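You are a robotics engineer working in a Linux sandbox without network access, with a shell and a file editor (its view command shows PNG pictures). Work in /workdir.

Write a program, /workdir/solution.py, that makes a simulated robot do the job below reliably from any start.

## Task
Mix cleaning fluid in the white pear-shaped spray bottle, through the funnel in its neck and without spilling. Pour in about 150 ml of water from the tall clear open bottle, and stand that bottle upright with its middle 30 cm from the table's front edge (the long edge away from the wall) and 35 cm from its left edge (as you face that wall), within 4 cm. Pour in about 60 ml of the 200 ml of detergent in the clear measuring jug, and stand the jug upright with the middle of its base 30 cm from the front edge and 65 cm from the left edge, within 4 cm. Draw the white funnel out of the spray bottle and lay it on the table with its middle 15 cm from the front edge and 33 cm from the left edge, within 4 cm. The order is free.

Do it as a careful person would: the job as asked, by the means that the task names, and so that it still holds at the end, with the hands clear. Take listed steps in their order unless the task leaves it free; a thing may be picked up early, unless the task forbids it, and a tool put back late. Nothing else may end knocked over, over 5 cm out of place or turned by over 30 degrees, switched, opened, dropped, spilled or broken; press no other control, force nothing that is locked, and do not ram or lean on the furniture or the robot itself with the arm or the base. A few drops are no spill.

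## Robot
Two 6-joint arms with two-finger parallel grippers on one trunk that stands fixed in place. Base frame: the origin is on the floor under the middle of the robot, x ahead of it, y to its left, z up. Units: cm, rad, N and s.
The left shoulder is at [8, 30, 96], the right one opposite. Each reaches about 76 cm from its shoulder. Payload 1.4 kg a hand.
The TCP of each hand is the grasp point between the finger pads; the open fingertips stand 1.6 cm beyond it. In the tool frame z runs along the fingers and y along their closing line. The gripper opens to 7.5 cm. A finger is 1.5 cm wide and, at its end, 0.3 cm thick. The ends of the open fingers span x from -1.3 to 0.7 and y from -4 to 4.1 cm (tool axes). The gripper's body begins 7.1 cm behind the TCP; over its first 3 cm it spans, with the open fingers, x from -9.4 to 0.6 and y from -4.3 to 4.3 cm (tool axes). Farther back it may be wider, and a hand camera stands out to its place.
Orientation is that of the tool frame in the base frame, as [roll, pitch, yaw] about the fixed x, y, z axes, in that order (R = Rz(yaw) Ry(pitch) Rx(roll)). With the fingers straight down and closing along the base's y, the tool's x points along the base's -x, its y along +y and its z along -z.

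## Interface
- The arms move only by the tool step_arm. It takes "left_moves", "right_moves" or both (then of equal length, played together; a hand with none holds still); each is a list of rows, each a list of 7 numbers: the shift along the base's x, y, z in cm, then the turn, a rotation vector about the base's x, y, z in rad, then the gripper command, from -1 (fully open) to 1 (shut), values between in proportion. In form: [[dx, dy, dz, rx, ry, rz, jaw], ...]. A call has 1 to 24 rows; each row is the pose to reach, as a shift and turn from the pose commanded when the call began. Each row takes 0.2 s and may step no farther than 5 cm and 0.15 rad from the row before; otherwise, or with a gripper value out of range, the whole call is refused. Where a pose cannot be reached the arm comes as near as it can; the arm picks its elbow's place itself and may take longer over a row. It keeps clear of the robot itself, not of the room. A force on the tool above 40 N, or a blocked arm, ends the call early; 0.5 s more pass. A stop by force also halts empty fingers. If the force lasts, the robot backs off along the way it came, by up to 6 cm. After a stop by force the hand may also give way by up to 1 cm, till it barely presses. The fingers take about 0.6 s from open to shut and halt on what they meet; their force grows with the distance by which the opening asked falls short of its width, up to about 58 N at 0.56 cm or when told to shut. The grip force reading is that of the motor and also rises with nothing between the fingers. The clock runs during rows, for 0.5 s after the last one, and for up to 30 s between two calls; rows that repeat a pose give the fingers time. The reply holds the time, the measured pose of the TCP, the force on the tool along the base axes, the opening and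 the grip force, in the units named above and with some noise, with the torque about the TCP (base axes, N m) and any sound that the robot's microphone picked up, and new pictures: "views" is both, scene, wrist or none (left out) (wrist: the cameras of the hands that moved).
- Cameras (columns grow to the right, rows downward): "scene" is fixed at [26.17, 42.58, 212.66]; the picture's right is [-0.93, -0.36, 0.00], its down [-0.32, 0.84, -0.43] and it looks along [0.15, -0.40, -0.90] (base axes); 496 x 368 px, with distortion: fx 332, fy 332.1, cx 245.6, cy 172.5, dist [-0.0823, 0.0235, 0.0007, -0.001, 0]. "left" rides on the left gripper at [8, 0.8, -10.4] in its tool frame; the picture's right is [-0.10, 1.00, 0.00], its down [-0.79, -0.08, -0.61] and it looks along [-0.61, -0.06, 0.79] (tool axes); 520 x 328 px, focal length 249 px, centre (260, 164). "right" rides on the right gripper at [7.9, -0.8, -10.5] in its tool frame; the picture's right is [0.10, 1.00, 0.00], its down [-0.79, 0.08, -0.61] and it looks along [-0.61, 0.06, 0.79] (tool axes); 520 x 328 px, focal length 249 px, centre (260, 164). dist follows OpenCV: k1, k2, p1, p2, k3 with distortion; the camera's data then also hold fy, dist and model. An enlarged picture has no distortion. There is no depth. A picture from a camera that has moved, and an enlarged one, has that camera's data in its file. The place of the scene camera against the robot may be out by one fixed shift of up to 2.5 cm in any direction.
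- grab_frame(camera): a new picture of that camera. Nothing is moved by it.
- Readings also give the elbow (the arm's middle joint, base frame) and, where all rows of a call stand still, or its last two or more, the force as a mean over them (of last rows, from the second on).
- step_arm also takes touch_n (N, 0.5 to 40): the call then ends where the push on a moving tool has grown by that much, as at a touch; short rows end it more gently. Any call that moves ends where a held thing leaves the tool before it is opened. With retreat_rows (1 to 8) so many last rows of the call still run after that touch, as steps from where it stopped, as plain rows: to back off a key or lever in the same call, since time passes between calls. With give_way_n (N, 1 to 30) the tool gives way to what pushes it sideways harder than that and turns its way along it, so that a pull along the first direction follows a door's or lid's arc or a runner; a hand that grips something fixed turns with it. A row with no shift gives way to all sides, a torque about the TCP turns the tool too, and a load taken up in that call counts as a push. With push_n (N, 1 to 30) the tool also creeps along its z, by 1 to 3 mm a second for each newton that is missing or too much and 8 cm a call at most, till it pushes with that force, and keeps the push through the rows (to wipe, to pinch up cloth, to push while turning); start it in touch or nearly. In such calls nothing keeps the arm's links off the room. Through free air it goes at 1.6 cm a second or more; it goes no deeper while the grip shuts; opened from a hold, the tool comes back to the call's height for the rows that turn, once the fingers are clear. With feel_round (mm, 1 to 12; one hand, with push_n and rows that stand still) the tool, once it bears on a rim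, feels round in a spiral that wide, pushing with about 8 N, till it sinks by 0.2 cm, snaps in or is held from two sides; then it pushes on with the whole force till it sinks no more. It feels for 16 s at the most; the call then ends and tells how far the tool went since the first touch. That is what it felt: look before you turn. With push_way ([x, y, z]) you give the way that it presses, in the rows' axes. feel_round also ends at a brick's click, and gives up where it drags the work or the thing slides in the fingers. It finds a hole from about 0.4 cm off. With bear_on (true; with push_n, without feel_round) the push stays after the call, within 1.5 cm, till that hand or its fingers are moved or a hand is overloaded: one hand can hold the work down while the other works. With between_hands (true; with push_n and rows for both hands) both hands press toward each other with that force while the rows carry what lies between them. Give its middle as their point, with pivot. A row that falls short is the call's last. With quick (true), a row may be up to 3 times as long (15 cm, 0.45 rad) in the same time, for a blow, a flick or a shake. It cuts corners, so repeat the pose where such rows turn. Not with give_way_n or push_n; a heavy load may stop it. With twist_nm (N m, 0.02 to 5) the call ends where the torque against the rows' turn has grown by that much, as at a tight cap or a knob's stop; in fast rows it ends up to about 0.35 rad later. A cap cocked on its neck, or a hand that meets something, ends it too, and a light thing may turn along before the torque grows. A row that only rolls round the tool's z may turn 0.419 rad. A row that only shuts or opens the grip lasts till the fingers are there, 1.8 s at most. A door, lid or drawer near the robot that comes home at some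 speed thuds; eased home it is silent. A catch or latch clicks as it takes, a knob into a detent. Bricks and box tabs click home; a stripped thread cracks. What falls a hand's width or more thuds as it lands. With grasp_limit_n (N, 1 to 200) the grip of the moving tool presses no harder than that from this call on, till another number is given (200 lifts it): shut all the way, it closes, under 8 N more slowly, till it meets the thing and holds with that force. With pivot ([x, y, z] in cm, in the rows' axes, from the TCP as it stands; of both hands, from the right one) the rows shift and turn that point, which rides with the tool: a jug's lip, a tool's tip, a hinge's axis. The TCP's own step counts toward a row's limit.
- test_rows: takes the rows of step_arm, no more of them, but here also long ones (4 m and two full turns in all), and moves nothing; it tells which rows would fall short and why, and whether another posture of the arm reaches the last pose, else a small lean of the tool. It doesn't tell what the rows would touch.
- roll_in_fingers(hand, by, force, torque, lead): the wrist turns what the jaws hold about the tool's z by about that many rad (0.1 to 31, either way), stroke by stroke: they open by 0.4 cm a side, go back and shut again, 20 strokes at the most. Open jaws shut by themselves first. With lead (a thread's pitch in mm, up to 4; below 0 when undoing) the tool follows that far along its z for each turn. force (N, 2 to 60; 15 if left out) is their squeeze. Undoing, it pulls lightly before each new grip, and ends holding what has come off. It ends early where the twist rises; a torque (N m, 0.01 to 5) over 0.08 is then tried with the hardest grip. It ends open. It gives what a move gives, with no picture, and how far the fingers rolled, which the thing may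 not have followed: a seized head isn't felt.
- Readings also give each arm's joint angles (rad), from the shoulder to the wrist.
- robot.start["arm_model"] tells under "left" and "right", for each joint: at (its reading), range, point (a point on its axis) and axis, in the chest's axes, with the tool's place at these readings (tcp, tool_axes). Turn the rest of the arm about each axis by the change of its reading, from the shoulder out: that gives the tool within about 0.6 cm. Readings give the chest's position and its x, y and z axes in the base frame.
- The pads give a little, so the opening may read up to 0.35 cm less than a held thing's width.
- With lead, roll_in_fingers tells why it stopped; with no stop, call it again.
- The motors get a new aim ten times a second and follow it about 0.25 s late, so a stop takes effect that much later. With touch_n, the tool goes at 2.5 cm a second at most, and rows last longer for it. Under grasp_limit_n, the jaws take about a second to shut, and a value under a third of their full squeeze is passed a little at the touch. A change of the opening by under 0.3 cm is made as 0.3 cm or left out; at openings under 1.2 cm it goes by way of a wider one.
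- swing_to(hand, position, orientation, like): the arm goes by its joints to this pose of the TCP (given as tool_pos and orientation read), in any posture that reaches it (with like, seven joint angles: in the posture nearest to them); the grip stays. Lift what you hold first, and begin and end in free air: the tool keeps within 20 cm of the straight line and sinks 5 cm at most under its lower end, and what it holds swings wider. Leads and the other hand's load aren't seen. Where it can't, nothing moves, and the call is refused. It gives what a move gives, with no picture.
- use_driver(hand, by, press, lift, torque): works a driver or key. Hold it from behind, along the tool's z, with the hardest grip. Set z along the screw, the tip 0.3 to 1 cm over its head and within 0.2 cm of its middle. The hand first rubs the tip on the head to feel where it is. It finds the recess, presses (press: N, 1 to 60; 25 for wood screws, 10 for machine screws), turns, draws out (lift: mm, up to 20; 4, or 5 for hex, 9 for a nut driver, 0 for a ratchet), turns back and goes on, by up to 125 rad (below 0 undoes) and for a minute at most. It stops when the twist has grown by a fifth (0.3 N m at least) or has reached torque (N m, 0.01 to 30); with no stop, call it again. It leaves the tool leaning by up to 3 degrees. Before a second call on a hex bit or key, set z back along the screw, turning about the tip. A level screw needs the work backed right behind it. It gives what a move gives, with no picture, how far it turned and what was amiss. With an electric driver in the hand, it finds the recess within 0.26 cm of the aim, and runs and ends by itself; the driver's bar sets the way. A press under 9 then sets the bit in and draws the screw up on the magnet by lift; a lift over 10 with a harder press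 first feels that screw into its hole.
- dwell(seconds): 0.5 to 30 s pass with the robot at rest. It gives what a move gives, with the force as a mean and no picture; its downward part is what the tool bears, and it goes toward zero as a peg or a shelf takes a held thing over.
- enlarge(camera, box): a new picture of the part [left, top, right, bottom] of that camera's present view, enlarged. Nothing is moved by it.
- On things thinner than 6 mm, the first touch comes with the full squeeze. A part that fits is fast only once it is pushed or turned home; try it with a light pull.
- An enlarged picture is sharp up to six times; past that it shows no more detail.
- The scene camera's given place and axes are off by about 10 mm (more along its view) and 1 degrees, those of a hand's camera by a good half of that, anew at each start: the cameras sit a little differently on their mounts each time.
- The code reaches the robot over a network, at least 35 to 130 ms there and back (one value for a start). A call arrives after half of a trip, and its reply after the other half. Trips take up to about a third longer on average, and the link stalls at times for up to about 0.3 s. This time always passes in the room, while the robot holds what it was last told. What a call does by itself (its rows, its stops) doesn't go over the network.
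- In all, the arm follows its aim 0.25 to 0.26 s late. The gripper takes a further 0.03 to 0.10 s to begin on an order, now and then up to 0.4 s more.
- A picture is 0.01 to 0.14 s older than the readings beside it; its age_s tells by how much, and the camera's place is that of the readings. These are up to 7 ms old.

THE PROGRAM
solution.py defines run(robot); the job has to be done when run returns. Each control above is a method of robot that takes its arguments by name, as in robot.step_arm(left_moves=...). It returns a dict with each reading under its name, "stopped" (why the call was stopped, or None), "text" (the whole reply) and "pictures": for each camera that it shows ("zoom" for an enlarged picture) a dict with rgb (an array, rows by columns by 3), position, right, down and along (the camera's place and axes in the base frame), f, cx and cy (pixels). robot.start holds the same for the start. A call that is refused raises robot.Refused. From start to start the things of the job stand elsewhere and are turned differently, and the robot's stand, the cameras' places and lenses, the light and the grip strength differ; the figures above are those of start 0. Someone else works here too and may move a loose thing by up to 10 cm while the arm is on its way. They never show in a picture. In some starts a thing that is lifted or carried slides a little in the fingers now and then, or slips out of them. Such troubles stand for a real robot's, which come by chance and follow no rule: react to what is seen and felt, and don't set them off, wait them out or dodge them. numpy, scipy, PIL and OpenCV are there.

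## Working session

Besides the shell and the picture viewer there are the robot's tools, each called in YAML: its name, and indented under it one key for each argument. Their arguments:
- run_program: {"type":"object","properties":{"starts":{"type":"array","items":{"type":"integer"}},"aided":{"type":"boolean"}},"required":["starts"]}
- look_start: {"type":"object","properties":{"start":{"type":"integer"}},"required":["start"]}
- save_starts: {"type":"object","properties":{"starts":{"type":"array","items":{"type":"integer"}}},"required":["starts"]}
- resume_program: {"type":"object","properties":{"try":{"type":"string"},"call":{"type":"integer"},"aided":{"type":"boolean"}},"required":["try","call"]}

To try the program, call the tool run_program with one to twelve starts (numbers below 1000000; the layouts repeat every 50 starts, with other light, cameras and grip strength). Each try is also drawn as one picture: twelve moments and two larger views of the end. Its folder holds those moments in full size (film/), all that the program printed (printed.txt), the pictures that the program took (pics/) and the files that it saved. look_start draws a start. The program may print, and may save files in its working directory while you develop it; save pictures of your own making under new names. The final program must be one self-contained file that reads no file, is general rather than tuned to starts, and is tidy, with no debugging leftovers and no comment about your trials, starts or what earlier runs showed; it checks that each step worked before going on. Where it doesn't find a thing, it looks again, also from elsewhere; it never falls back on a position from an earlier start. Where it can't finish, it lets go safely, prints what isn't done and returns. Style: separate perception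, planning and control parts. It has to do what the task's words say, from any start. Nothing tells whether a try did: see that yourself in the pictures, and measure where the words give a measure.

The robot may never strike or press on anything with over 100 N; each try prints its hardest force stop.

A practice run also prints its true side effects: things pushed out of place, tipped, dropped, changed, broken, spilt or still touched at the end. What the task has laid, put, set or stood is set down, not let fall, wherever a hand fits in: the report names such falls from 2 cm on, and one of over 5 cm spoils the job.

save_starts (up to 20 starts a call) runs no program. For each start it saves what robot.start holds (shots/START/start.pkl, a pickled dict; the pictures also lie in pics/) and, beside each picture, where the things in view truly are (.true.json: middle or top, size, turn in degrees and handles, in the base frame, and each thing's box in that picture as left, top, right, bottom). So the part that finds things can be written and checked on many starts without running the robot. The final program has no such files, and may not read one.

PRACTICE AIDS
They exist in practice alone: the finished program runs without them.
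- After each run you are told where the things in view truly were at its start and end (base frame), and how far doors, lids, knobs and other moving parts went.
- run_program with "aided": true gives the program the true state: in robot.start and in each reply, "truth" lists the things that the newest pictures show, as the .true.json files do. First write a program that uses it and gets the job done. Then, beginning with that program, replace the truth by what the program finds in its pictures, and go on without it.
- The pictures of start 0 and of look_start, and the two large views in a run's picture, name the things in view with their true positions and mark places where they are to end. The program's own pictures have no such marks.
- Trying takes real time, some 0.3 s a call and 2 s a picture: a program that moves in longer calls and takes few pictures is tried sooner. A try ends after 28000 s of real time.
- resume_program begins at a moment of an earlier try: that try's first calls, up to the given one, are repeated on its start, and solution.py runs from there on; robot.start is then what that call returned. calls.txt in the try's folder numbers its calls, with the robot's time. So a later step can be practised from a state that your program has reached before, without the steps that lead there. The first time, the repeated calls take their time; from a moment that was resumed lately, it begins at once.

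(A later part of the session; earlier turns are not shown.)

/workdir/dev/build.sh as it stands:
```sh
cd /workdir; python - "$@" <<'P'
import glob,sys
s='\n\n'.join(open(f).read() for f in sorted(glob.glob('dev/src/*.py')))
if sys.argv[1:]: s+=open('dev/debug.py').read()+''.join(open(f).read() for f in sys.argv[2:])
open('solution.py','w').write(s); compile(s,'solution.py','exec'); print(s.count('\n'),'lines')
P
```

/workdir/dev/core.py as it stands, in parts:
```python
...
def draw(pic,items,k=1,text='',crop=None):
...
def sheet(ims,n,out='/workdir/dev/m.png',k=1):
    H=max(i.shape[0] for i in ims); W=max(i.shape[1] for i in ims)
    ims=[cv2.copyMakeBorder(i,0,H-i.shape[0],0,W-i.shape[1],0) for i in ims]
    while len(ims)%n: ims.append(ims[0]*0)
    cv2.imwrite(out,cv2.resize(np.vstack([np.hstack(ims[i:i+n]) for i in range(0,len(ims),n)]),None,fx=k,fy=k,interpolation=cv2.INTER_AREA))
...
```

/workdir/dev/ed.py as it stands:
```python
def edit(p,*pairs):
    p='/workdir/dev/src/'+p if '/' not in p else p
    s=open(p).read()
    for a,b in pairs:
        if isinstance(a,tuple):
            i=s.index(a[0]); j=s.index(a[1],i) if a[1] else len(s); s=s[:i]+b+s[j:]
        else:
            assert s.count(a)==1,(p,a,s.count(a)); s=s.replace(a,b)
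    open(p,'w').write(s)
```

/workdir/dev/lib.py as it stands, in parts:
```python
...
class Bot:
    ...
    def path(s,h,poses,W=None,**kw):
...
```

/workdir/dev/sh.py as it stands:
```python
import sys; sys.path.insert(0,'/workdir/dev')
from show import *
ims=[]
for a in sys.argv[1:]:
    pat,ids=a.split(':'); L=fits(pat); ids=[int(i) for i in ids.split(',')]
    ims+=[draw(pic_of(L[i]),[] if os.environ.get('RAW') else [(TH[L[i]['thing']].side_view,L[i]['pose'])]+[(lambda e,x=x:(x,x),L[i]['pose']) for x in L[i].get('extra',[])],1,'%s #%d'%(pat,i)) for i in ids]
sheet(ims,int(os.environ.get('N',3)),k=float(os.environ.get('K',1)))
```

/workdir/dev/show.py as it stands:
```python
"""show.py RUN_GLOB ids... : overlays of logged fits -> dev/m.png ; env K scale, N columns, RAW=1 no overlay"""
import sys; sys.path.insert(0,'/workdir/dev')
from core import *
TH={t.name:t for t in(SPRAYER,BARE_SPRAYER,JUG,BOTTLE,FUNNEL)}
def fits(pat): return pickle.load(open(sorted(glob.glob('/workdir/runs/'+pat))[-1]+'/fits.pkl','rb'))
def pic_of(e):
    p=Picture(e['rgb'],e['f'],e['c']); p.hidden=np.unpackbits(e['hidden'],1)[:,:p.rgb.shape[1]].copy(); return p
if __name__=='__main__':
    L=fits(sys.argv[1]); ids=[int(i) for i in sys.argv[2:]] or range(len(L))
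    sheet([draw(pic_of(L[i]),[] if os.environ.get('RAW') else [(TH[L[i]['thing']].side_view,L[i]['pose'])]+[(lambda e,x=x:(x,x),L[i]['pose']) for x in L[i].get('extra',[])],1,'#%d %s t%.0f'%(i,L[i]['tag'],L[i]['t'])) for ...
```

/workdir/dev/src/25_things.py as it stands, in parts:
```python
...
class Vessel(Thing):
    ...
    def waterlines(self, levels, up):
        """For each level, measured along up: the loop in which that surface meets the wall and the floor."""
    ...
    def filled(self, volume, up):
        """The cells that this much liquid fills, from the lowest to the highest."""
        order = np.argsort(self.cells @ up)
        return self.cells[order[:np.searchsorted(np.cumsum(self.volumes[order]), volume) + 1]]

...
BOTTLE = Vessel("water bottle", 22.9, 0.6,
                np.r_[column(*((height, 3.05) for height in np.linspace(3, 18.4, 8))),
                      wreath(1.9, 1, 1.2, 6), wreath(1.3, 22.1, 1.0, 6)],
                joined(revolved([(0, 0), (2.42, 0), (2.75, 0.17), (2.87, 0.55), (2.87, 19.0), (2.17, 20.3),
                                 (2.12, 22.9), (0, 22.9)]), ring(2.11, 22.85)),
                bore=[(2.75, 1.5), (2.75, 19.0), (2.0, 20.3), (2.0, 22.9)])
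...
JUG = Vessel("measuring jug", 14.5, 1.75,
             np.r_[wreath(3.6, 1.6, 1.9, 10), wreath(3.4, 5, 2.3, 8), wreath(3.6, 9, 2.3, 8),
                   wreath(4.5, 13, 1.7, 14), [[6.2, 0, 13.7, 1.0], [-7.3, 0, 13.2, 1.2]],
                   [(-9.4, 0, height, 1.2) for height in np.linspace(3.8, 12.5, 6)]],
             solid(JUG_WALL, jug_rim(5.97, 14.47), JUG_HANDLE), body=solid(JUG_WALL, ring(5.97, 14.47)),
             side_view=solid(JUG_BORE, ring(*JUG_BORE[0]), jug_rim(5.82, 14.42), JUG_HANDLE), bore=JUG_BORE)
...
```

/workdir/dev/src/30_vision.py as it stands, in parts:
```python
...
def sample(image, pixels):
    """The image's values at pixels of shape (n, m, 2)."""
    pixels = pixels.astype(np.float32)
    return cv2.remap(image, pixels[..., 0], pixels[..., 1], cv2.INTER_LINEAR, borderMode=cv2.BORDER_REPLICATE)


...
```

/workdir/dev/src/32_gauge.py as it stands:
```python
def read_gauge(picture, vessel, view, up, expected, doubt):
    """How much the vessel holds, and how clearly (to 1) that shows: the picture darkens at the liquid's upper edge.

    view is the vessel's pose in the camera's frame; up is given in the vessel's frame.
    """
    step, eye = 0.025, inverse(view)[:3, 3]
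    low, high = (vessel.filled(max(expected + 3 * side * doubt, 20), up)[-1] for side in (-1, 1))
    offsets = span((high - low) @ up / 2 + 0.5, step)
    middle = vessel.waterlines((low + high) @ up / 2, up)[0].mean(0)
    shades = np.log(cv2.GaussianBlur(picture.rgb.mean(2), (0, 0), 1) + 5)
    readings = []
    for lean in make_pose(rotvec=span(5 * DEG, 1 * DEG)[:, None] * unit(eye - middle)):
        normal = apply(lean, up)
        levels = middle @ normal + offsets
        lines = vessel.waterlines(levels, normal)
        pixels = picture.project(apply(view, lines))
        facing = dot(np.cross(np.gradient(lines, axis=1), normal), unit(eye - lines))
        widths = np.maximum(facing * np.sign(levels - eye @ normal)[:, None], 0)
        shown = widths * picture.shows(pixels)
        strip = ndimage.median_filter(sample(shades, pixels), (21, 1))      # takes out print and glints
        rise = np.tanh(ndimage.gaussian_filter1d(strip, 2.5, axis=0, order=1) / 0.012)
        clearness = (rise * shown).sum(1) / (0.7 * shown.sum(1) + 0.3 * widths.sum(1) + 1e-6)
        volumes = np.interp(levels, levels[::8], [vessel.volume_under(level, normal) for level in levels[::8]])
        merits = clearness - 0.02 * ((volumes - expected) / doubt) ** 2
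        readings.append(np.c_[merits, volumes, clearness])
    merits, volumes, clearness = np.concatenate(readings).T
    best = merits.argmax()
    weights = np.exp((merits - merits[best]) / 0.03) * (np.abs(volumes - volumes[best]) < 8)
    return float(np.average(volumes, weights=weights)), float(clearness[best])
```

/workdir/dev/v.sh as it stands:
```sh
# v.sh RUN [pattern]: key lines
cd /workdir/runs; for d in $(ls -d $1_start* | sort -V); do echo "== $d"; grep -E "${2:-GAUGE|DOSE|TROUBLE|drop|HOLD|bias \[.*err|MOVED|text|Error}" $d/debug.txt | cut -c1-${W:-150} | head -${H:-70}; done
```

```bash
cd /workdir; bash dev/v.sh 017
```

```text
== 017_start1
 30.4 TROUBLE the left hand does not see the water bottle
 30.4 drop 0.1 foot believed 95.5 true [95.2, 118.2] #4
 37.8 TROUBLE the left hand does not see the water bottle
 41.5 watch W #7 q0.78/0.82/0.84  bias [0.5 0.2 0.2] [ 1.  0. -0.] tilt 45.2/45 err [ 0.5 -0.   0.2]
 49.2 TROUBLE the left hand does not see the water bottle
 49.2 GAUGE W #8 265.6 c0.90 expected 270
 72.5 watch W #12 q0.81/0.81/0.42 HOLD [-0.4 -0.1  0.1] [-0.3 -0.  -0. ]  tilt 46.0/46 err [ 0.6 -0.  -0.1]
 80.3 TROUBLE the left hand does not see the water bottle
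 80.3 GAUGE W #13 217.4 c0.84 expected 204
 84.5 DOSE aimed 81.3 tilt 81.4 true 82 poured 48.2 lag 0.6
112.7 held W #18 q0.41/0.41/0.14 HOLD [ 0.3 -0.7 -0.1] [ 6.7 -0.5 -0.1] tilt 6.9/14 err [ 1.  -0.2  0.7]
112.7 GAUGE W #18 128.1 c0.85 expected 138
117.0 watch W #20 q0.72/0.76/0.25 HOLD [0.3 0.1 0.5] [-3.6  3.7  0. ]  tilt 39.7/42 err [ 1.5  0.1 -0.1]
125.3 held W #21 q0.44/0.44/0.28 HOLD [-0.6  0.  -0.1] [ 4.8 -7.1  0.1] tilt 11.2/18 err [ 1.  -0.5  0.4]
125.3 GAUGE W #21 136.5 c0.93 expected 138
129.7 TROUBLE the right hand does not see the water bottle
137.6 held W #24 q0.42/0.42/0.30 HOLD [ 0.3  0.5 -0. ] [-1.7  2.2  0.1] tilt 3.7/10 err [ 0.3 -0.4  0.2]
152.2   scene: W q0.64 [ 20.97 -21.08] yaw -100 MOVED [ 1.1 -0.5  0. ] [0. 0. 0.] #26
169.1 held W #30 q0.50/0.50/0.30 HOLD [-0.  -0.8 -0.1] [ 9.8 -1.1 -0.1] tilt 9.3/0 err [ 0.5 -0.2  3.3]
169.1 drop 0.8 foot believed 95.5 true [92.0, 114.9] #31
179.8 TROUBLE the right hand does not see the water bottle
190.2 held W #36 q0.45/0.45/0.35 HOLD [-0.   0.2  0. ] [ 3.6 -0.2  0. ] tilt 2.8/6 err [ 0.1 -0.1  3.8]
209.1   scene: W q0.62 [ 23.96 -21.76] yaw -100 MOVED [ 3.  -0.7  0. ] [0. 0. 0.] #38
209.1 TROUBLE the water bottle has moved
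230.7 drop 0.3 foot believed 94.9 true [94.2, 109.7] #42
250.5 TROUBLE the spray bottle with the funnel is not where it was
271.2 watch J #45 q0.64/0.54/0.28  bias [ 0.1  0.3 -0.4] [0.4 0.6 0.5] tilt 45.1/46 err [-0.2  0.2 -0. ]
271.2 GAUGE J #45 199.2 c0.95 expected 200
290.2 GAUGE J #47 166.7 c0.93 expected 168
290.2 DOSE aimed 70.2 tilt 70.6 true 71 poured 32.6 lag -0.1
307.6 GAUGE J #49 151.9 c0.93 expected 146
307.6 DOSE aimed 71.8 tilt 71.9 true 73 poured 47.3 lag 0.2
324.9 GAUGE J #51 138.9 c0.91 expected 136
324.9 DOSE aimed 72.7 tilt 72.9 true 73 poured 60.3 lag 0.4
352.4   text: ["right hand out of reach, approached as far as the arm can: row 1 (row 1: the arm can't take that pose from this posture; short by 0.0 
354.5 TROUBLE the right arm stopped: out of reach
361.6   scene: J q0.86 [ 31.09 -64.83] yaw -65 MOVED [1.1 0.2 0. ] [ 0.   0.  -5.5] #52
377.5 held W #56 q0.41/0.41/0.32 HOLD [-0.5 -1.2  0.1] [-5.7  2.6 -0.2] tilt 6.3/1 err [ 1.3 -0.4  0.1]
377.5 drop -0.0 foot believed 95.4 true [95.2, 118.2] #57
386.3 TROUBLE the left hand does not see the water bottle
390.0 watch W #60 q0.42/0.31/0.07  bias [-1.3  1.3  1.7] [0.6 0.4 0.4] tilt 44.6/49 err [-0.2  0.5  0.7]
398.6 held W #61 q0.40/0.40/0.32 HOLD [0.3 0.7 0.2] [10.9 -3.8  0.1] tilt 3.8/8 err [-1.2  0.8  1.7]
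398.6 GAUGE W #61 130.7 c0.86 expected 138
402.8 watch W #63 q0.67/0.75/0.05 HOLD [-1.  -1.5  0.2] [-5.5  1.6 -0. ]  tilt 41.6/42 err [0.3 0.1 0.2]
402.8 DOSE aimed 72.7 tilt 85.1 true 73 poured 134.9 lag 0.3
423.1 watch W #65 q0.71/0.74/0.47 HOLD [-0.1  0.  -0.6] [-0.5 -0.7  0. ]  tilt 46.6/47 err [0.4 0.  0.5]
431.4 held W #66 q0.43/0.43/0.07 HOLD [1.2 1.4 0.2] [ 7.5 -0.5  0. ] tilt 8.3/16 err [-1.3  0.8  2. ]
431.4 GAUGE W #66 97.5 c0.79 expected 119
435.6 watch W #68 q0.62/0.66/0.03 HOLD [-0.5 -1.9  0.3] [-5.3  3.2  0. ]  tilt 40.2/43 err [0.8 0.3 0.7]
435.6 DOSE aimed 85.9 tilt 85.7 true 87 poured 168.1 lag -0.8
444.7 TROUBLE the left hand does not see the water bottle
447.2 held W #70 q0.46/0.46/0.19 HOLD [0.5 2.  0.2] [ 4.7 -3.6  0.2] tilt 5.7/3 err [ 0.1 -0.5 -0.4]
460.5   scene: W q0.65 [ 31.42 -34.86] yaw -120 MOVED [1.4 0.1 0. ] [0. 0. 0.] #71
480.9 held F #75 q0.80/0.80/0.25 HOLD [-0.3 -0.3 -0.5] [ 4.7 -5.1 -3.3] tilt 10.8/9 err [-0.   0.3  0.3]
500.4   scene: F q0.93 [ 15.62 -33.12] yaw 134 MOVED [0.5 0.2 0. ] [1.7 0.7 3.1] #78
524.0 drop 0.1 foot believed 94.9 true [94.3, 109.7] #87
525.4   scene: F q0.58 [ 19.06 -36.85] yaw -127 MOVED [ 1.3 -8.3  0. ] [-132.9   47.2   53.3] #90
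525.4 TROUBLE the funnel has moved
528.6   scene: F q0.65 [ 19.55 -37.53] yaw -51 MOVED [2. 2. 0.] [-17.8  14.1  58.8] #92
528.6 TROUBLE the funnel has moved
545.3   scene: F q0.66 [ 19.37 -37.68] yaw -49 MOVED [-8.8 -0.2  0. ] [ -3.9 124.3 -16.1] #95
545.3 TROUBLE no arm has room to pick the funnel up
545.3   scene: F q0.70 [ 19.7  -39.55] yaw 99 MOVED [ 0.9 -3.2  0. ] [106.7  30.8  50.3] #100
545.3 TROUBLE no arm has room to pick the funnel up
545.3 TROUBLE no arm has room to pick the funnel up
545.3 TROUBLE no arm has room to pick the funnel up
545.3 TROUBLE no arm has room to pick the funnel up
545.3 TROUBLE the funnel could not be dealt with
== 017_start2
 28.1 TROUBLE the left hand does not see the water bottle
 28.1 drop 0.1 foot believed 95.3 true [95.1, 118.1] #3
 42.5 watch W #6 q0.43/0.56/0.28  bias [-0.4  0.5 -0.6] [-0.9 -2.1  2. ] tilt 43.5/44 err [0.2 0.5 0.1]
 50.4 held W #7 q0.49/0.49/0.30 HOLD [0.6 1.2 0. ] [ 1.9  1.  -0.3] tilt 1.0/1 err [ 0.5 -1.1  0.3]
 50.4 GAUGE W #7 281.8 c0.63 expected 270
 54.6 watch W #9 q0.48/0.50/0.25 HOLD [-2.  -1.9 -0.5] [-1.4 -0.8  0. ]  tilt 45.3/46 err [ 0.5  2.1 -0.5]
 62.5 TROUBLE the left hand does not see the water bottle
 62.5 GAUGE W #10 231.5 c0.37 expected 270
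 62.5 TROUBLE the level in the water bottle does not show
 65.8 TROUBLE the left hand does not see the water bottle
 65.8 GAUGE W #11 231.4 c0.35 expected 270
 65.8 TROUBLE the level in the water bottle does not show
 69.6 TROUBLE the left hand does not see the water bottle
 69.6 GAUGE W #12 231.4 c0.27 expected 270
 69.6 TROUBLE the level in the water bottle does not show
 69.6 TROUBLE the level in the water bottle does not show
 75.9 TROUBLE the left hand does not see the water bottle
 81.0 TROUBLE the left hand does not see the water bottle
 95.0   scene: W q0.55 [ 24.83 -30.2 ] yaw 70 MOVED [ 0.9 -1.8  0. ] [0. 0. 0.] #15
110.6 TROUBLE the left hand does not see the water bottle
110.6 drop 0.3 foot believed 95.5 true [95.2, 118.2] #19
121.1 held W #20 q0.52/0.52/0.36 HOLD [ 0.7  1.5 -0. ] [-0.5  0.6 -0.1] tilt 0.7/0 err [ 0.8 -1.2  0.5]
125.1 watch W #22 q0.55/0.59/0.13  bias [-0.8  1.7 -0.5] [-0.2 -0.3  0.4] tilt 44.4/45 err [0.3 0.7 0.1]
132.9 GAUGE W #23 289.9 c0.68 expected 270
158.2 watch W #27 q0.50/0.57/0.13 HOLD [-0.3 -0.3  0.4] [ 4.3  0.4 -0. ]  tilt 45.0/45 err [ 0.4  0.7 -0.1]
166.3 held W #28 q0.54/0.54/0.34 HOLD [ 0.3 -0.1  0. ] [-0.3 -0.1  0.2] tilt 2.5/4 err [0.1 0.4 0. ]
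166.3 GAUGE W #28 266.8 c0.60 expected 228
170.5 DOSE aimed 80.2 tilt 80.3 true 80 poured 23.0 lag 2.0
192.9 watch W #32 q0.51/0.57/0.32 HOLD [-0.6  0.1  0.2] [ 0.6  0.2 -0. ]  tilt 45.4/46 err [ 0.4  0.6 -0.1]
201.0 TROUBLE the left hand does not see the water bottle
201.0 GAUGE W #33 157.7 c0.82 expected 178
205.6 watch W #35 q0.53/0.59/0.48 HOLD [ 0.2 -0.1 -0.1] [-0.   0.7  0. ]  tilt 43.7/45 err [ 0.4  0.9 -0.2]
205.6 DOSE aimed 84.6 tilt 84.5 true 85 poured 132.2 lag 1.0
235.5 TROUBLE the left hand does not see the water bottle
235.5 GAUGE W #38 96.9 c0.94 expected 143
240.2 DOSE aimed 85.4 tilt 85.2 true 87 poured 193.0 lag -1.3
249.5 TROUBLE the left hand does not see the water bottle
257.0 TROUBLE the left hand does not see the water bottle
269.8   scene: W q0.48 [ 27.81 -33.21] yaw 50 MOVED [-2.2  1.8  0. ] [0. 0. 0.] #43
287.2 drop -0.3 foot believed 95.9 true [95.3, 110.7] #46
301.4   scene: J q0.92 [ 18.14 -76.15] yaw 60 MOVED [-0.9  0.6  0. ] [0.  0.  0.2] #47
318.3 drop 0.1 foot believed 94.8 true [94.2, 109.7] #50
330.0 watch J #54 q0.71/0.72/0.25  bias [ 1.1 -0.1 -0.2] [-4.2  5.2  3.9] tilt 47.4/47 err [-0.3  0.4 -0.1]
330.0 GAUGE J #54 198.8 c0.89 expected 200
349.2   scene: W q0.43 [ 32.31 -39.3 ] yaw 50 MOVED [ 4.5 -6.1  0. ] [0. 0. 0.] #57
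349.2 TROUBLE the water bottle has moved
367.1   scene: W q0.53 [ 31.1  -37.99] yaw 50 MOVED [-1.2  1.3  0. ] [0. 0. 0.] #60
367.1 TROUBLE the water bottle has moved
384.4   scene: W q0.56 [ 31.3  -37.52] yaw 50 MOVED [0.2 0.5 0. ] [0. 0. 0.] #63
384.4 watch J #65 q0.71/0.68/0.15  bias [ 1.5 -0.7 -0.4] [-4.   6.3  4. ] tilt 46.8/46 err [-0.2  0.3  0. ]
384.4 GAUGE J #65 168.7 c0.96 expected 174
384.4 DOSE aimed 70.2 tilt 70.2 true 71 poured 30.1 lag -0.4
404.5 GAUGE J #69 145.5 c0.90 expected 149
404.5 DOSE aimed 71.5 tilt 71.5 true 72 poured 53.3 lag -0.6
422.8   scene: W q0.43 [ 31.87 -35.64] yaw 50 MOVED [0.6 1.9 0. ] [0. 0. 0.] #71
422.8 TROUBLE the water bottle has moved
440.6   scene: W q0.56 [ 31.17 -36.67] yaw 50 MOVED [-0.7 -1.   0. ] [0. 0. 0.] #74
440.6 watch J #76 q0.67/0.67/0.25  bias [ 1.5 -0.6 -0.5] [-4.3  6.8  3.9] tilt 47.1/47 err [-0.1  0.4 -0.1]
440.6 GAUGE J #76 142.2 c0.96 expected 143
440.6 DOSE aimed 71.9 tilt 71.7 true 72 poured 56.6 lag -0.6
460.5 GAUGE J #80 132.1 c0.91 expected 142
460.5 DOSE aimed 71.9 tilt 71.6 true 72 poured 66.7 lag -1.4
471.3   scene: W q0.47 [ 27.79 -33.23] yaw 50 MOVED [-3.4  3.4  0. ] [0. 0. 0.] #82
471.3 TROUBLE the water bottle has moved
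488.5   scene: J q0.90 [ 29.83 -65.66] yaw 133 MOVED [-0.2 -0.7 -0. ] [ 0.   0.  33.5] #83
510.4 held F #87 q0.80/0.80/0.17 HOLD [-0.5  0.3 -0.5] [ 0.7 -8.6 -0.3] tilt 10.1/10 err [ 0.2 -0.2  0. ]
535.9   scene: F q0.88 [ 14.08 -34.97] yaw -136 MOVED [-0.3 -1.1  0. ] [-1.7  0.7 -5.1] #90
== 017_start5
 29.4 TROUBLE the left hand does not see the water bottle
 29.4 drop 0.1 foot believed 95.1 true [94.9, 117.9] #3
 36.0 TROUBLE the left hand does not see the water bottle
 39.7 watch W #8 q0.82/0.85/0.86  bias [0.3 0.1 0.2] [ 0.3 -0.1 -0.1] tilt 44.6/44 err [0.4 0.  0.2]
 48.9 TROUBLE the left hand does not see the water bottle
 48.9 GAUGE W #9 267.1 c0.91 expected 270
 84.4 held W #18 q0.48/0.48/0.33 HOLD [-0.1 -0.6 -0.1] [ 8.  -0.7 -0.1] tilt 2.0/6 err [ 0.8 -0.3  0.5]
 84.4 GAUGE W #18 222.3 c0.91 expected 196
 88.5 watch W #22 q0.58/0.84/0.37 HOLD [ 0.5 -0.  -0. ] [-3.6  3.6  0. ]  tilt 39.9/41 err [1.  0.1 0.5]
 88.5 DOSE aimed 81.2 tilt 81.8 true 82 poured 44.8 lag 1.2
120.0 TROUBLE the left hand does not see the water bottle
120.0 GAUGE W #27 97.0 c0.88 expected 142
124.8 DOSE aimed 85.2 tilt 85.5 true 87 poured 170.1 lag -1.0
134.2 held W #32 q0.44/0.44/0.25 HOLD [-0.6 -0.4 -0. ] [ 2.7 -2.7  0.1] tilt 4.3/5 err [ 0.9 -0.6  0.3]
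149.5   scene: W q0.53 [ 30.98 -35.31] yaw -109 MOVED [ 1.  -0.3  0. ] [0. 0. 0.] #34
170.6 drop 0.2 foot believed 95.6 true [94.6, 110.6] #38
184.5   scene: J q0.72 [ 24.59 -67.59] yaw 116 MOVED [ 2.1 -0.4  0. ] [ 0.   0.  -3.6] #39
201.3 drop 0.5 foot believed 95.1 true [94.5, 109.8] #42
212.5 watch J #44 q0.64/0.66/0.15  bias [ 1.7  0.5 -0.5] [-2.2  3.7  4.2] tilt 46.5/47 err [ 0.4  0.3 -0. ]
212.5 GAUGE J #44 207.6 c0.93 expected 200
231.3 watch J #46 q0.66/0.69/0.52 HOLD [ 0.1  0.2 -0.5] [ 0.5 -0.6 -1.1]  tilt 45.8/46 err [0.6 0.3 0.2]
231.3 GAUGE J #46 175.4 c0.93 expected 190
231.3 DOSE aimed 69.7 tilt 69.3 true 70 poured 32.2 lag -0.9
249.8 GAUGE J #48 162.8 c0.92 expected 157
249.8 DOSE aimed 70.5 tilt 70.5 true 71 poured 44.8 lag -0.5
268.1 GAUGE J #50 152.5 c0.93 expected 150
268.1 DOSE aimed 71.4 tilt 71.2 true 71 poured 55.1 lag -0.3
287.0 watch J #52 q0.65/0.71/0.53 HOLD [ 0.1  0.2 -0.3] [ 0.1  0.3 -0.5]  tilt 45.4/45 err [0.6 0.5 0.4]
287.0 GAUGE J #52 140.7 c0.95 expected 146
287.0 DOSE aimed 71.6 tilt 71.6 true 72 poured 66.9 lag -0.7
332.3 held F #56 q0.71/0.71/0.34 HOLD [ 0.1  0.4 -0.4] [-6.1 -3.3  1. ] tilt 6.5/7 err [0.1 0.2 0. ]
340.0 held F #57 q0.72/0.72/0.62 HOLD [ 0.   0.1 -0.2] [-1.6 -0.1  2.3] tilt 65.6/67 err [-0.8  0.5  0.3]
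352.6   scene: F q0.84 [ 16.01 -33.3 ] yaw -149 MOVED [ 0.9 -0.4  0. ] [-7.4  6.7  0.7] #59
== 017_start6
 31.9 TROUBLE the right hand does not see the water bottle
 31.9 drop 0.1 foot believed 95.4 true [95.0, 118.0] #4
 40.7 TROUBLE the right hand does not see the water bottle
 44.4 watch W #7 q0.59/0.66/0.24  bias [-0.9  0.   0.2] [-0.5  0.6  0.7] tilt 43.7/46 err [-0.4 -0.1  0.3]
 51.9 TROUBLE the right hand does not see the water bottle
 51.9 GAUGE W #8 290.8 c0.94 expected 270
 83.0 TROUBLE the right hand does not see the water bottle
 83.0 GAUGE W #13 286.8 c0.75 expected 227
 87.2 watch W #15 q0.58/0.64/0.57 HOLD [ 0.2 -0.1  0. ] [ 0.3 -0.3  0. ]  tilt 44.9/47 err [-0.2  0.1  0.4]
 87.2 DOSE aimed 80.1 tilt 80.3 true 83 poured 4.0 lag 3.2
115.8 TROUBLE the right hand does not see the water bottle
115.8 GAUGE W #18 289.4 c0.76 expected 240
119.8 DOSE aimed 83.4 tilt 82.8 true 85 poured 1.4 lag 5.8
149.1 TROUBLE the right hand does not see the water bottle
149.1 GAUGE W #23 287.9 c0.77 expected 238
153.1 DOSE aimed 86.0 tilt 85.6 true 88 poured 2.8 lag 8.5
183.1 TROUBLE the right hand does not see the water bottle
183.1 GAUGE W #28 287.6 c0.77 expected 236
187.2 DOSE aimed 88.7 tilt 88.4 true 91 poured 3.2 lag 11.3
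210.1 watch W #32 q0.75/0.79/0.38 HOLD [ 0.1 -0.3 -0.3] [-0.2 -0.5  0. ]  tilt 46.3/48 err [0.  0.1 0.4]
217.6 TROUBLE the right hand does not see the water bottle
217.6 GAUGE W #33 287.6 c0.72 expected 236
221.6 watch W #35 q0.76/0.80/0.65 HOLD [-0.   0.1  0.3] [ 0.  -0.1 -0. ]  tilt 47.3/48 err [-0.1  0.1  0.4]
221.6 DOSE aimed 91.5 tilt 91.2 true 93 poured 3.1 lag 14.1
252.3 TROUBLE the right hand does not see the water bottle
252.3 GAUGE W #38 292.5 c0.74 expected 235
256.5 DOSE aimed 94.3 tilt 94.0 true 96 poured -1.7 lag 17.2
287.4 TROUBLE the right hand does not see the water bottle
287.4 GAUGE W #43 293.8 c0.76 expected 247
291.4 DOSE aimed 97.2 tilt 96.5 true 98 poured -3.0 lag 19.8
322.8 TROUBLE the right hand does not see the water bottle
322.8 GAUGE W #48 293.1 c0.74 expected 243
326.7 DOSE aimed 99.8 tilt 99.3 true 101 poured -2.3 lag 22.5
358.8 TROUBLE the right hand does not see the water bottle
358.8 GAUGE W #53 292.4 c0.75 expected 237
362.9 DOSE aimed 102.6 tilt 102.4 true 104 poured -1.6 lag 25.5
362.9 TROUBLE too little runs out of the water bottle
371.5 TROUBLE the right hand does not see the water bottle
375.4 TROUBLE the right hand does not see the water bottle
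377.3 TROUBLE something holds the right hand back
377.3 TROUBLE the right hand does not see the water bottle
381.4 TROUBLE the right hand does not see the water bottle
383.6 TROUBLE something holds the right hand back
383.6 TROUBLE the right hand does not see the water bottle
388.1 held W #61 q0.59/0.59/0.25 HOLD [ 0.8 -1.7  0.1] [-1.7 -0.8  0.6] tilt 8.3/7 err [0.1 2.1 0.4]
404.4   scene: W q0.44 [ 11.66 -18.14] yaw -40 MOVED [-0.3 -3.1  0. ] [0. 0. 0.] #64
427.0 held W #68 q0.46/0.46/0.37 HOLD [ 1.1 -1.5  0.2] [-6.4  0.7  0.5] tilt 8.9/2 err [0.1 1.7 0.2]
427.0 drop 0.1 foot believed 97.1 true [96.6, 119.8] #69
436.0 held W #70 q0.40/0.40/0.14 HOLD [-1.   1.3  0.1] [ 3.9  2.  -0.4] tilt 2.1/8 err [ 1.1 -0.  -0.9]
440.1 watch W #72 q0.78/0.76/0.21  bias [-1.3 -0.2  0.3] [3.1 0.6 0.3] tilt 50.9/52 err [-0.4 -0.1  0.3]
447.5 GAUGE W #73 282.8 c0.77 expected 292
476.2 watch W #77 q0.78/0.80/0.26 HOLD [ 0.1  0.3 -0.4] [ 0.9 -0.4  0. ]  tilt 46.3/47 err [-0.7 -0.   0.6]
483.7 TROUBLE the right hand does not see the water bottle
483.7 GAUGE W #78 265.2 c0.73 expected 231
487.7 DOSE aimed 105.9 tilt 105.6 true 107 poured 25.6 lag 27.2
522.4 GAUGE W #83 262.9 c0.73 expected 206
526.6 watch W #85 q0.76/0.76/0.40 HOLD [0.2 0.  0.3] [0.7 0.1 0. ]  tilt 47.1/47 err [-0.7  0.   0.6]
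526.6 DOSE aimed 109.8 tilt 108.5 true 110 poured 27.8 lag 30.0
541.8   text: ['right hand out of reach, approached as far as the arm can: row 6 (row 6: joint 6 at its end (1 is at the shoulder); short by 0.2 cm an
543.9 TROUBLE the right arm stopped: out of reach
557.8 held W #86 q0.51/0.51/0.29 HOLD [-0.3 -1.  -0.1] [ 7.7 -1.6  0.4] tilt 3.4/3 err [ 1.7  0.  -0.6]
562.2 TROUBLE the right hand does not see the water bottle
595.3 TROUBLE something holds the right hand back
611.6   scene: J q0.81 [ 13.39 -64.98] yaw 95 MOVED [-0.4 -0.6  0. ] [0.  0.  5.4] #98
629.4 drop 0.3 foot believed 94.3 true [93.4, 109.5] #107
640.9 watch J #113 q0.71/0.76/0.34  bias [-0.6  0.3 -0. ] [-2.2  3.4 -5. ] tilt 47.2/48 err [-0.3  0.  -0.3]
640.9 GAUGE J #113 211.4 c0.95 expected 200
660.4 watch J #117 q0.71/0.72/0.48 HOLD [-0.2  1.   1. ] [-5.7  1.8  2.3]  tilt 43.4/47 err [ 0.9 -0.7 -0.8]
660.4 GAUGE J #117 179.6 c0.93 expected 182
660.4 DOSE aimed 69.5 tilt 69.8 true 71 poured 31.8 lag -0.2
```

```bash
cd /workdir; ls -l --time-style=full-iso runs/017_start6/{solution.py,debug.txt} runs/015_start5/{solution.py,debug.txt} | cut -c30-; python dev/sh.py 017_start6:8,13,18,23 017_start2:7,10,23,28,33 017_start1:18,30,31
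```

```text
79 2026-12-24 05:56:58.570104504 +0000 runs/015_start5/debug.txt
91 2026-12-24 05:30:31.113294257 +0000 runs/015_start5/solution.py
38 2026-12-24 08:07:06.954890372 +0000 runs/017_start6/debug.txt
70 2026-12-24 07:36:10.611591492 +0000 runs/017_start6/solution.py
```

View /workdir/dev/m.png

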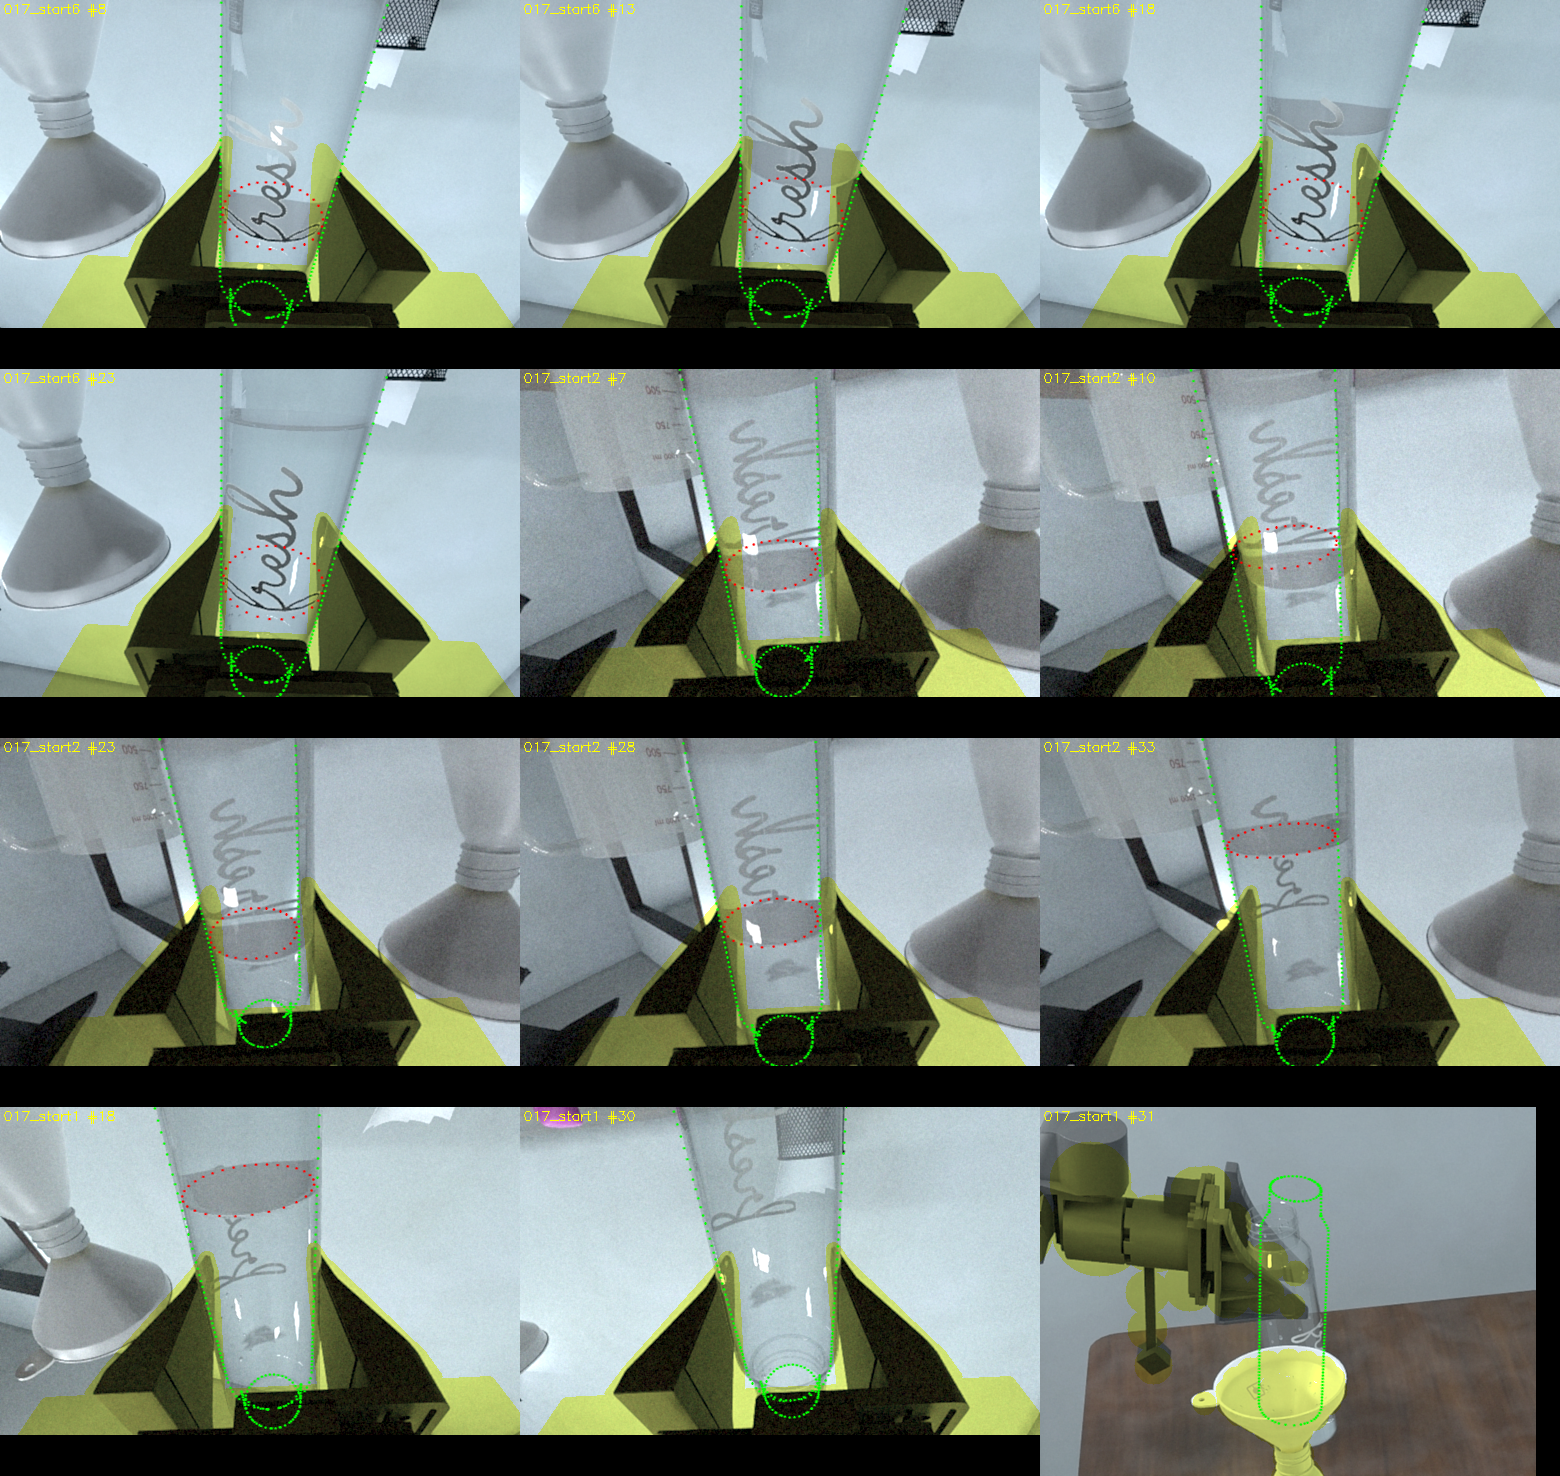

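```bash
cd /workdir; grep -B3 -A2 "^352.4" runs/017_start1/debug.txt | cut -c1-260; cat > /tmp/e.py <<'E'
import sys; sys.path.insert(0,'/workdir/dev')
from ed import edit
edit('32_gauge.py',
('def read_gauge(','''def without_print(picture, width):
    """The picture's shades (as logarithms) without strokes and glints of up to this many pixels across."""
    brush = cv2.getStructuringElement(cv2.MORPH_ELLIPSE, (int(width) | 1,) * 2)
    shades = np.log(cv2.GaussianBlur(picture.rgb.mean(2), (0, 0), 0.8) + 5)
    return cv2.morphologyEx(cv2.morphologyEx(shades, cv2.MORPH_CLOSE, brush), cv2.MORPH_OPEN, brush)


def read_gauge('''),
("    shades = np.log(cv2.GaussianBlur(picture.rgb.mean(2), (0, 0), 1) + 5)\n","    shades = without_print(picture, 0.4 * picture.focal / np.linalg.norm(eye - middle))\n"),
(("        strip = ndimage","        volumes = "),'''        strip = sample(shades, pixels)
        sharp, broad = (ndimage.gaussian_filter1d(strip, blur, axis=0, order=1) * blur for blur in (3, 12))
        rise = (np.tanh(sharp / 0.03) + np.tanh(broad / 0.04)) / 2
        clearness = (rise * shown).sum(1) / (0.7 * shown.sum(1) + 0.3 * widths.sum(1) + 1e-6)
'''))
E
python /tmp/e.py; cat > dev/g3.py <<'E'
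import sys,re; sys.path.insert(0,'/workdir/dev')
from show import *
ims=[]
for pat in sys.argv[1:]:
    L=fits(pat); first=None; out=[]
    old={int(m[0]):m[1] for m in re.findall(r'GAUGE . #(\d+) (\S+)',open(f'/workdir/runs/{pat}/debug.txt').read())}
    for i,e in enumerate(L):
        if 'gauge' not in e: continue
        view,up,ex,d=e['gauge']; v=TH[e['thing']]
        r=read_gauge(pic_of(e),v,view,up,ex if v is JUG else 180,d if v is JUG else 50)
        out.append('%s%d:%s>%.0f c%.2f'%(v.name[0],i,old[i].split('.')[0],*r))
        if v is BOTTLE:
            x=v.waterlines(v.filled(r[0],up)[-1]@up,up)[0][::4]
            im=draw(pic_of(e),[(lambda e,x=x:(x,x),view)])[:290,150:390].copy(); cv2.putText(im,'%s#%d %.0f c%.2f'%(pat[-1],i,*r),(3,280),0,.5,(0,255,255)); ims.append(im)
    print(pat,' '.join(out))
sheet(ims,10,k=.7)
E
time python dev/g3.py 017_start1 017_start2 017_start5 017_start6
```

```text
324.9 GAUGE J #51 138.9 c0.91 expected 136
324.9 DOSE aimed 72.7 tilt 72.9 true 73 poured 60.3 lag 0.4
350.2 let go right [ 58.2 -11.  101.6] az29 pitch17 miss [0.3 0.2 0.9] [ 0.2 -2.4  0.2] trim [-0.1 -0.1 -1. ] [ 0.   0.9 -0.1] [91.9, 106.8]
352.4   text: ["right hand out of reach, approached as far as the arm can: row 1 (row 1: the arm can't take that pose from this posture; short by 0.0 cm and 0.052 rad)"]
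354.5 TROUBLE the right arm stopped: out of reach
358.5   move right [ 29. -38. 113.] az-17 pitch19 miss [-0.3 -0.4 -2.3] [ 0.2  0.2 -0.3] load [0.]
017_start1 w8:265>266 c0.92 w13:217>218 c0.85 w18:128>128 c0.95 w21:136>136 c0.95 m45:199>199 c0.97 m47:166>167 c0.96 m49:151>151 c0.96 m51:138>139 c0.96 w61:130>131 c0.95 w66:97>98 c0.92
017_start2 w7:281>71 c0.83 w10:231>67 c0.82 w11:231>66 c0.81 w12:231>231 c0.44 w23:289>291 c0.84 w28:266>60 c0.81 w33:157>158 c0.96 w38:96>97 c0.98 m54:198>199 c0.97 m65:168>169 c0.98 m69:145>146 c0.94 m76:142>142 c0.98 m80:132>134 c0.94
017_start5 w9:267>267 c0.84 w18:222>223 c0.89 w27:97>97 c0.94 m44:207>205 c0.96 m46:175>176 c0.97 m48:162>162 c0.95 m50:152>153 c0.95 m52:140>141 c0.98
017_start6 w8:290>290 c0.85 w13:286>215 c0.86 w18:289>161 c0.71 w23:287>108 c0.47 w28:287>109 c0.38 w33:287>171 c0.39 w38:292>177 c0.39 w43:293>178 c0.41 w48:293>177 c0.40 w53:292>177 c0.39 w73:282>142 c0.38 w78:265>125 c0.34 w83:262>116 c0.38 m113:211>209 c0.97 m117:179>179 c0.95 m121:135>137 c0.95
real	0m7.162s
user	0m13.856s
sys	0m0.172s
```

View /workdir/dev/m.png

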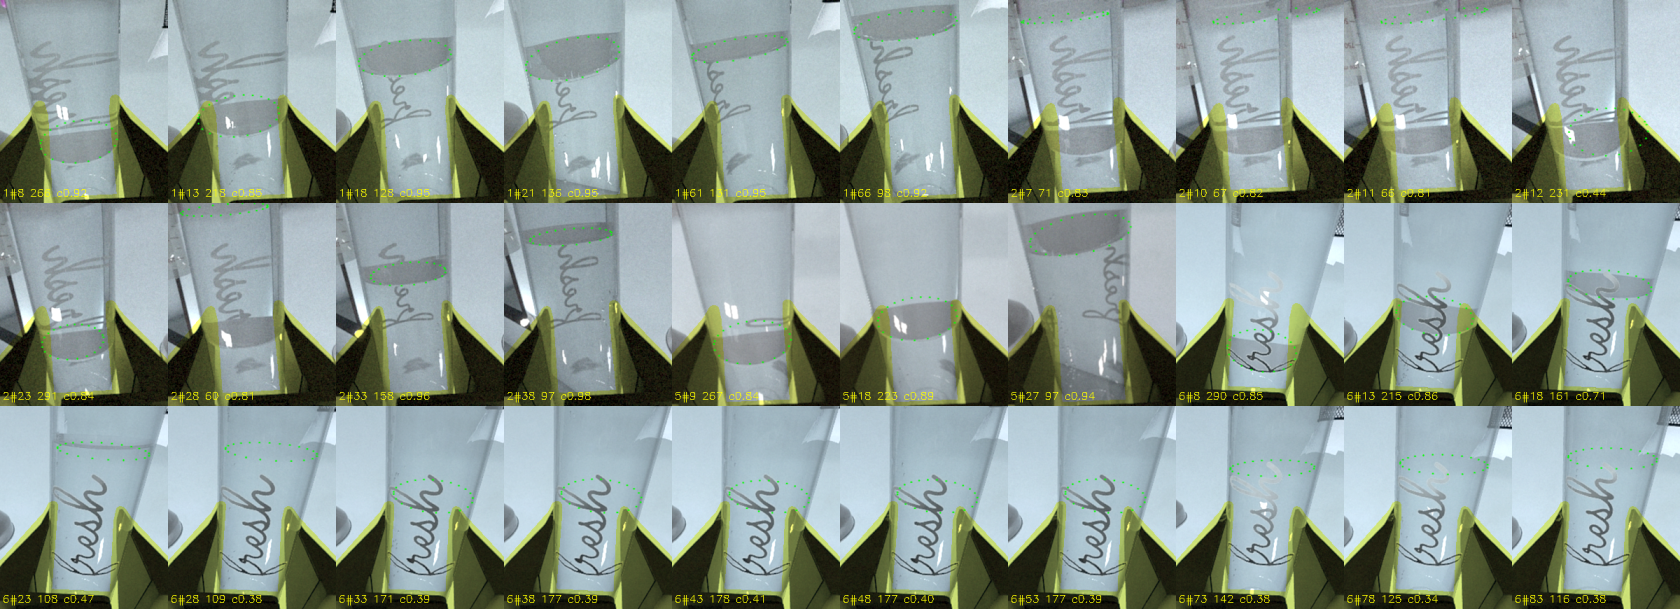

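```bash
cd /workdir; grep -E "^6[3-9]|^7" runs/017_start6/debug.txt | grep -E "watch|DOSE|stance" | cut -c1-140; grep stance runs/017_start[12]/debug.txt; python dev/sh.py 017_start6:113,117,121 017_start2:6,22 017_start1:23
```

```text
633.0 stance [96. -6.] eye [ 14.  -9. 114.]
640.9 watch J #113 q0.71/0.76/0.34  bias [-0.6  0.3 -0. ] [-2.2  3.4 -5. ] tilt 47.2/48 err [-0.3  0.  -0.3]
660.4 watch J #117 q0.71/0.72/0.48 HOLD [-0.2  1.   1. ] [-5.7  1.8  2.3]  tilt 43.4/47 err [ 0.9 -0.7 -0.8]
660.4 DOSE aimed 69.5 tilt 69.8 true 71 poured 31.8 lag -0.2
679.8 watch J #121 q0.61/0.63/0.53 HOLD [-0.1  0.7  0. ] [ 2.1 -0.5 -3.2]  tilt 47.1/51 err [ 1.1 -0.5 -0.8]
679.8 DOSE aimed 71.0 tilt 70.7 true 75 poured 76.2 lag -2.0
runs/017_start1/debug.txt: 33.8 stance [-88. -18.] eye [ 19.   1. 104.]
runs/017_start1/debug.txt:172.3 stance [-88.   0.] eye [ 24. -24. 104.]
runs/017_start1/debug.txt:239.5 stance [-48.  12.] eye [ 39.  39. 114.]
runs/017_start1/debug.txt:261.8 stance [-48.  12.] eye [ 34.  39. 114.]
runs/017_start1/debug.txt:380.7 stance [-88. -12.] eye [ 24. -19. 109.]
runs/017_start2/debug.txt: 33.8 stance [40. 12.] eye [ 39. -43. 119.]
runs/017_start2/debug.txt:116.3 stance [40. 12.] eye [ 39. -43. 119.]
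runs/017_start2/debug.txt:322.3 stance [104. -18.] eye [ 24.  -5. 109.]
runs/017_start2/debug.txt:359.5 stance [104. -18.] eye [ 24.  -5. 109.]
runs/017_start2/debug.txt:376.8 stance [104. -18.] eye [ 24.  -5. 109.]
runs/017_start2/debug.txt:433.0 stance [104. -18.] eye [ 24.  -5. 109.]
```

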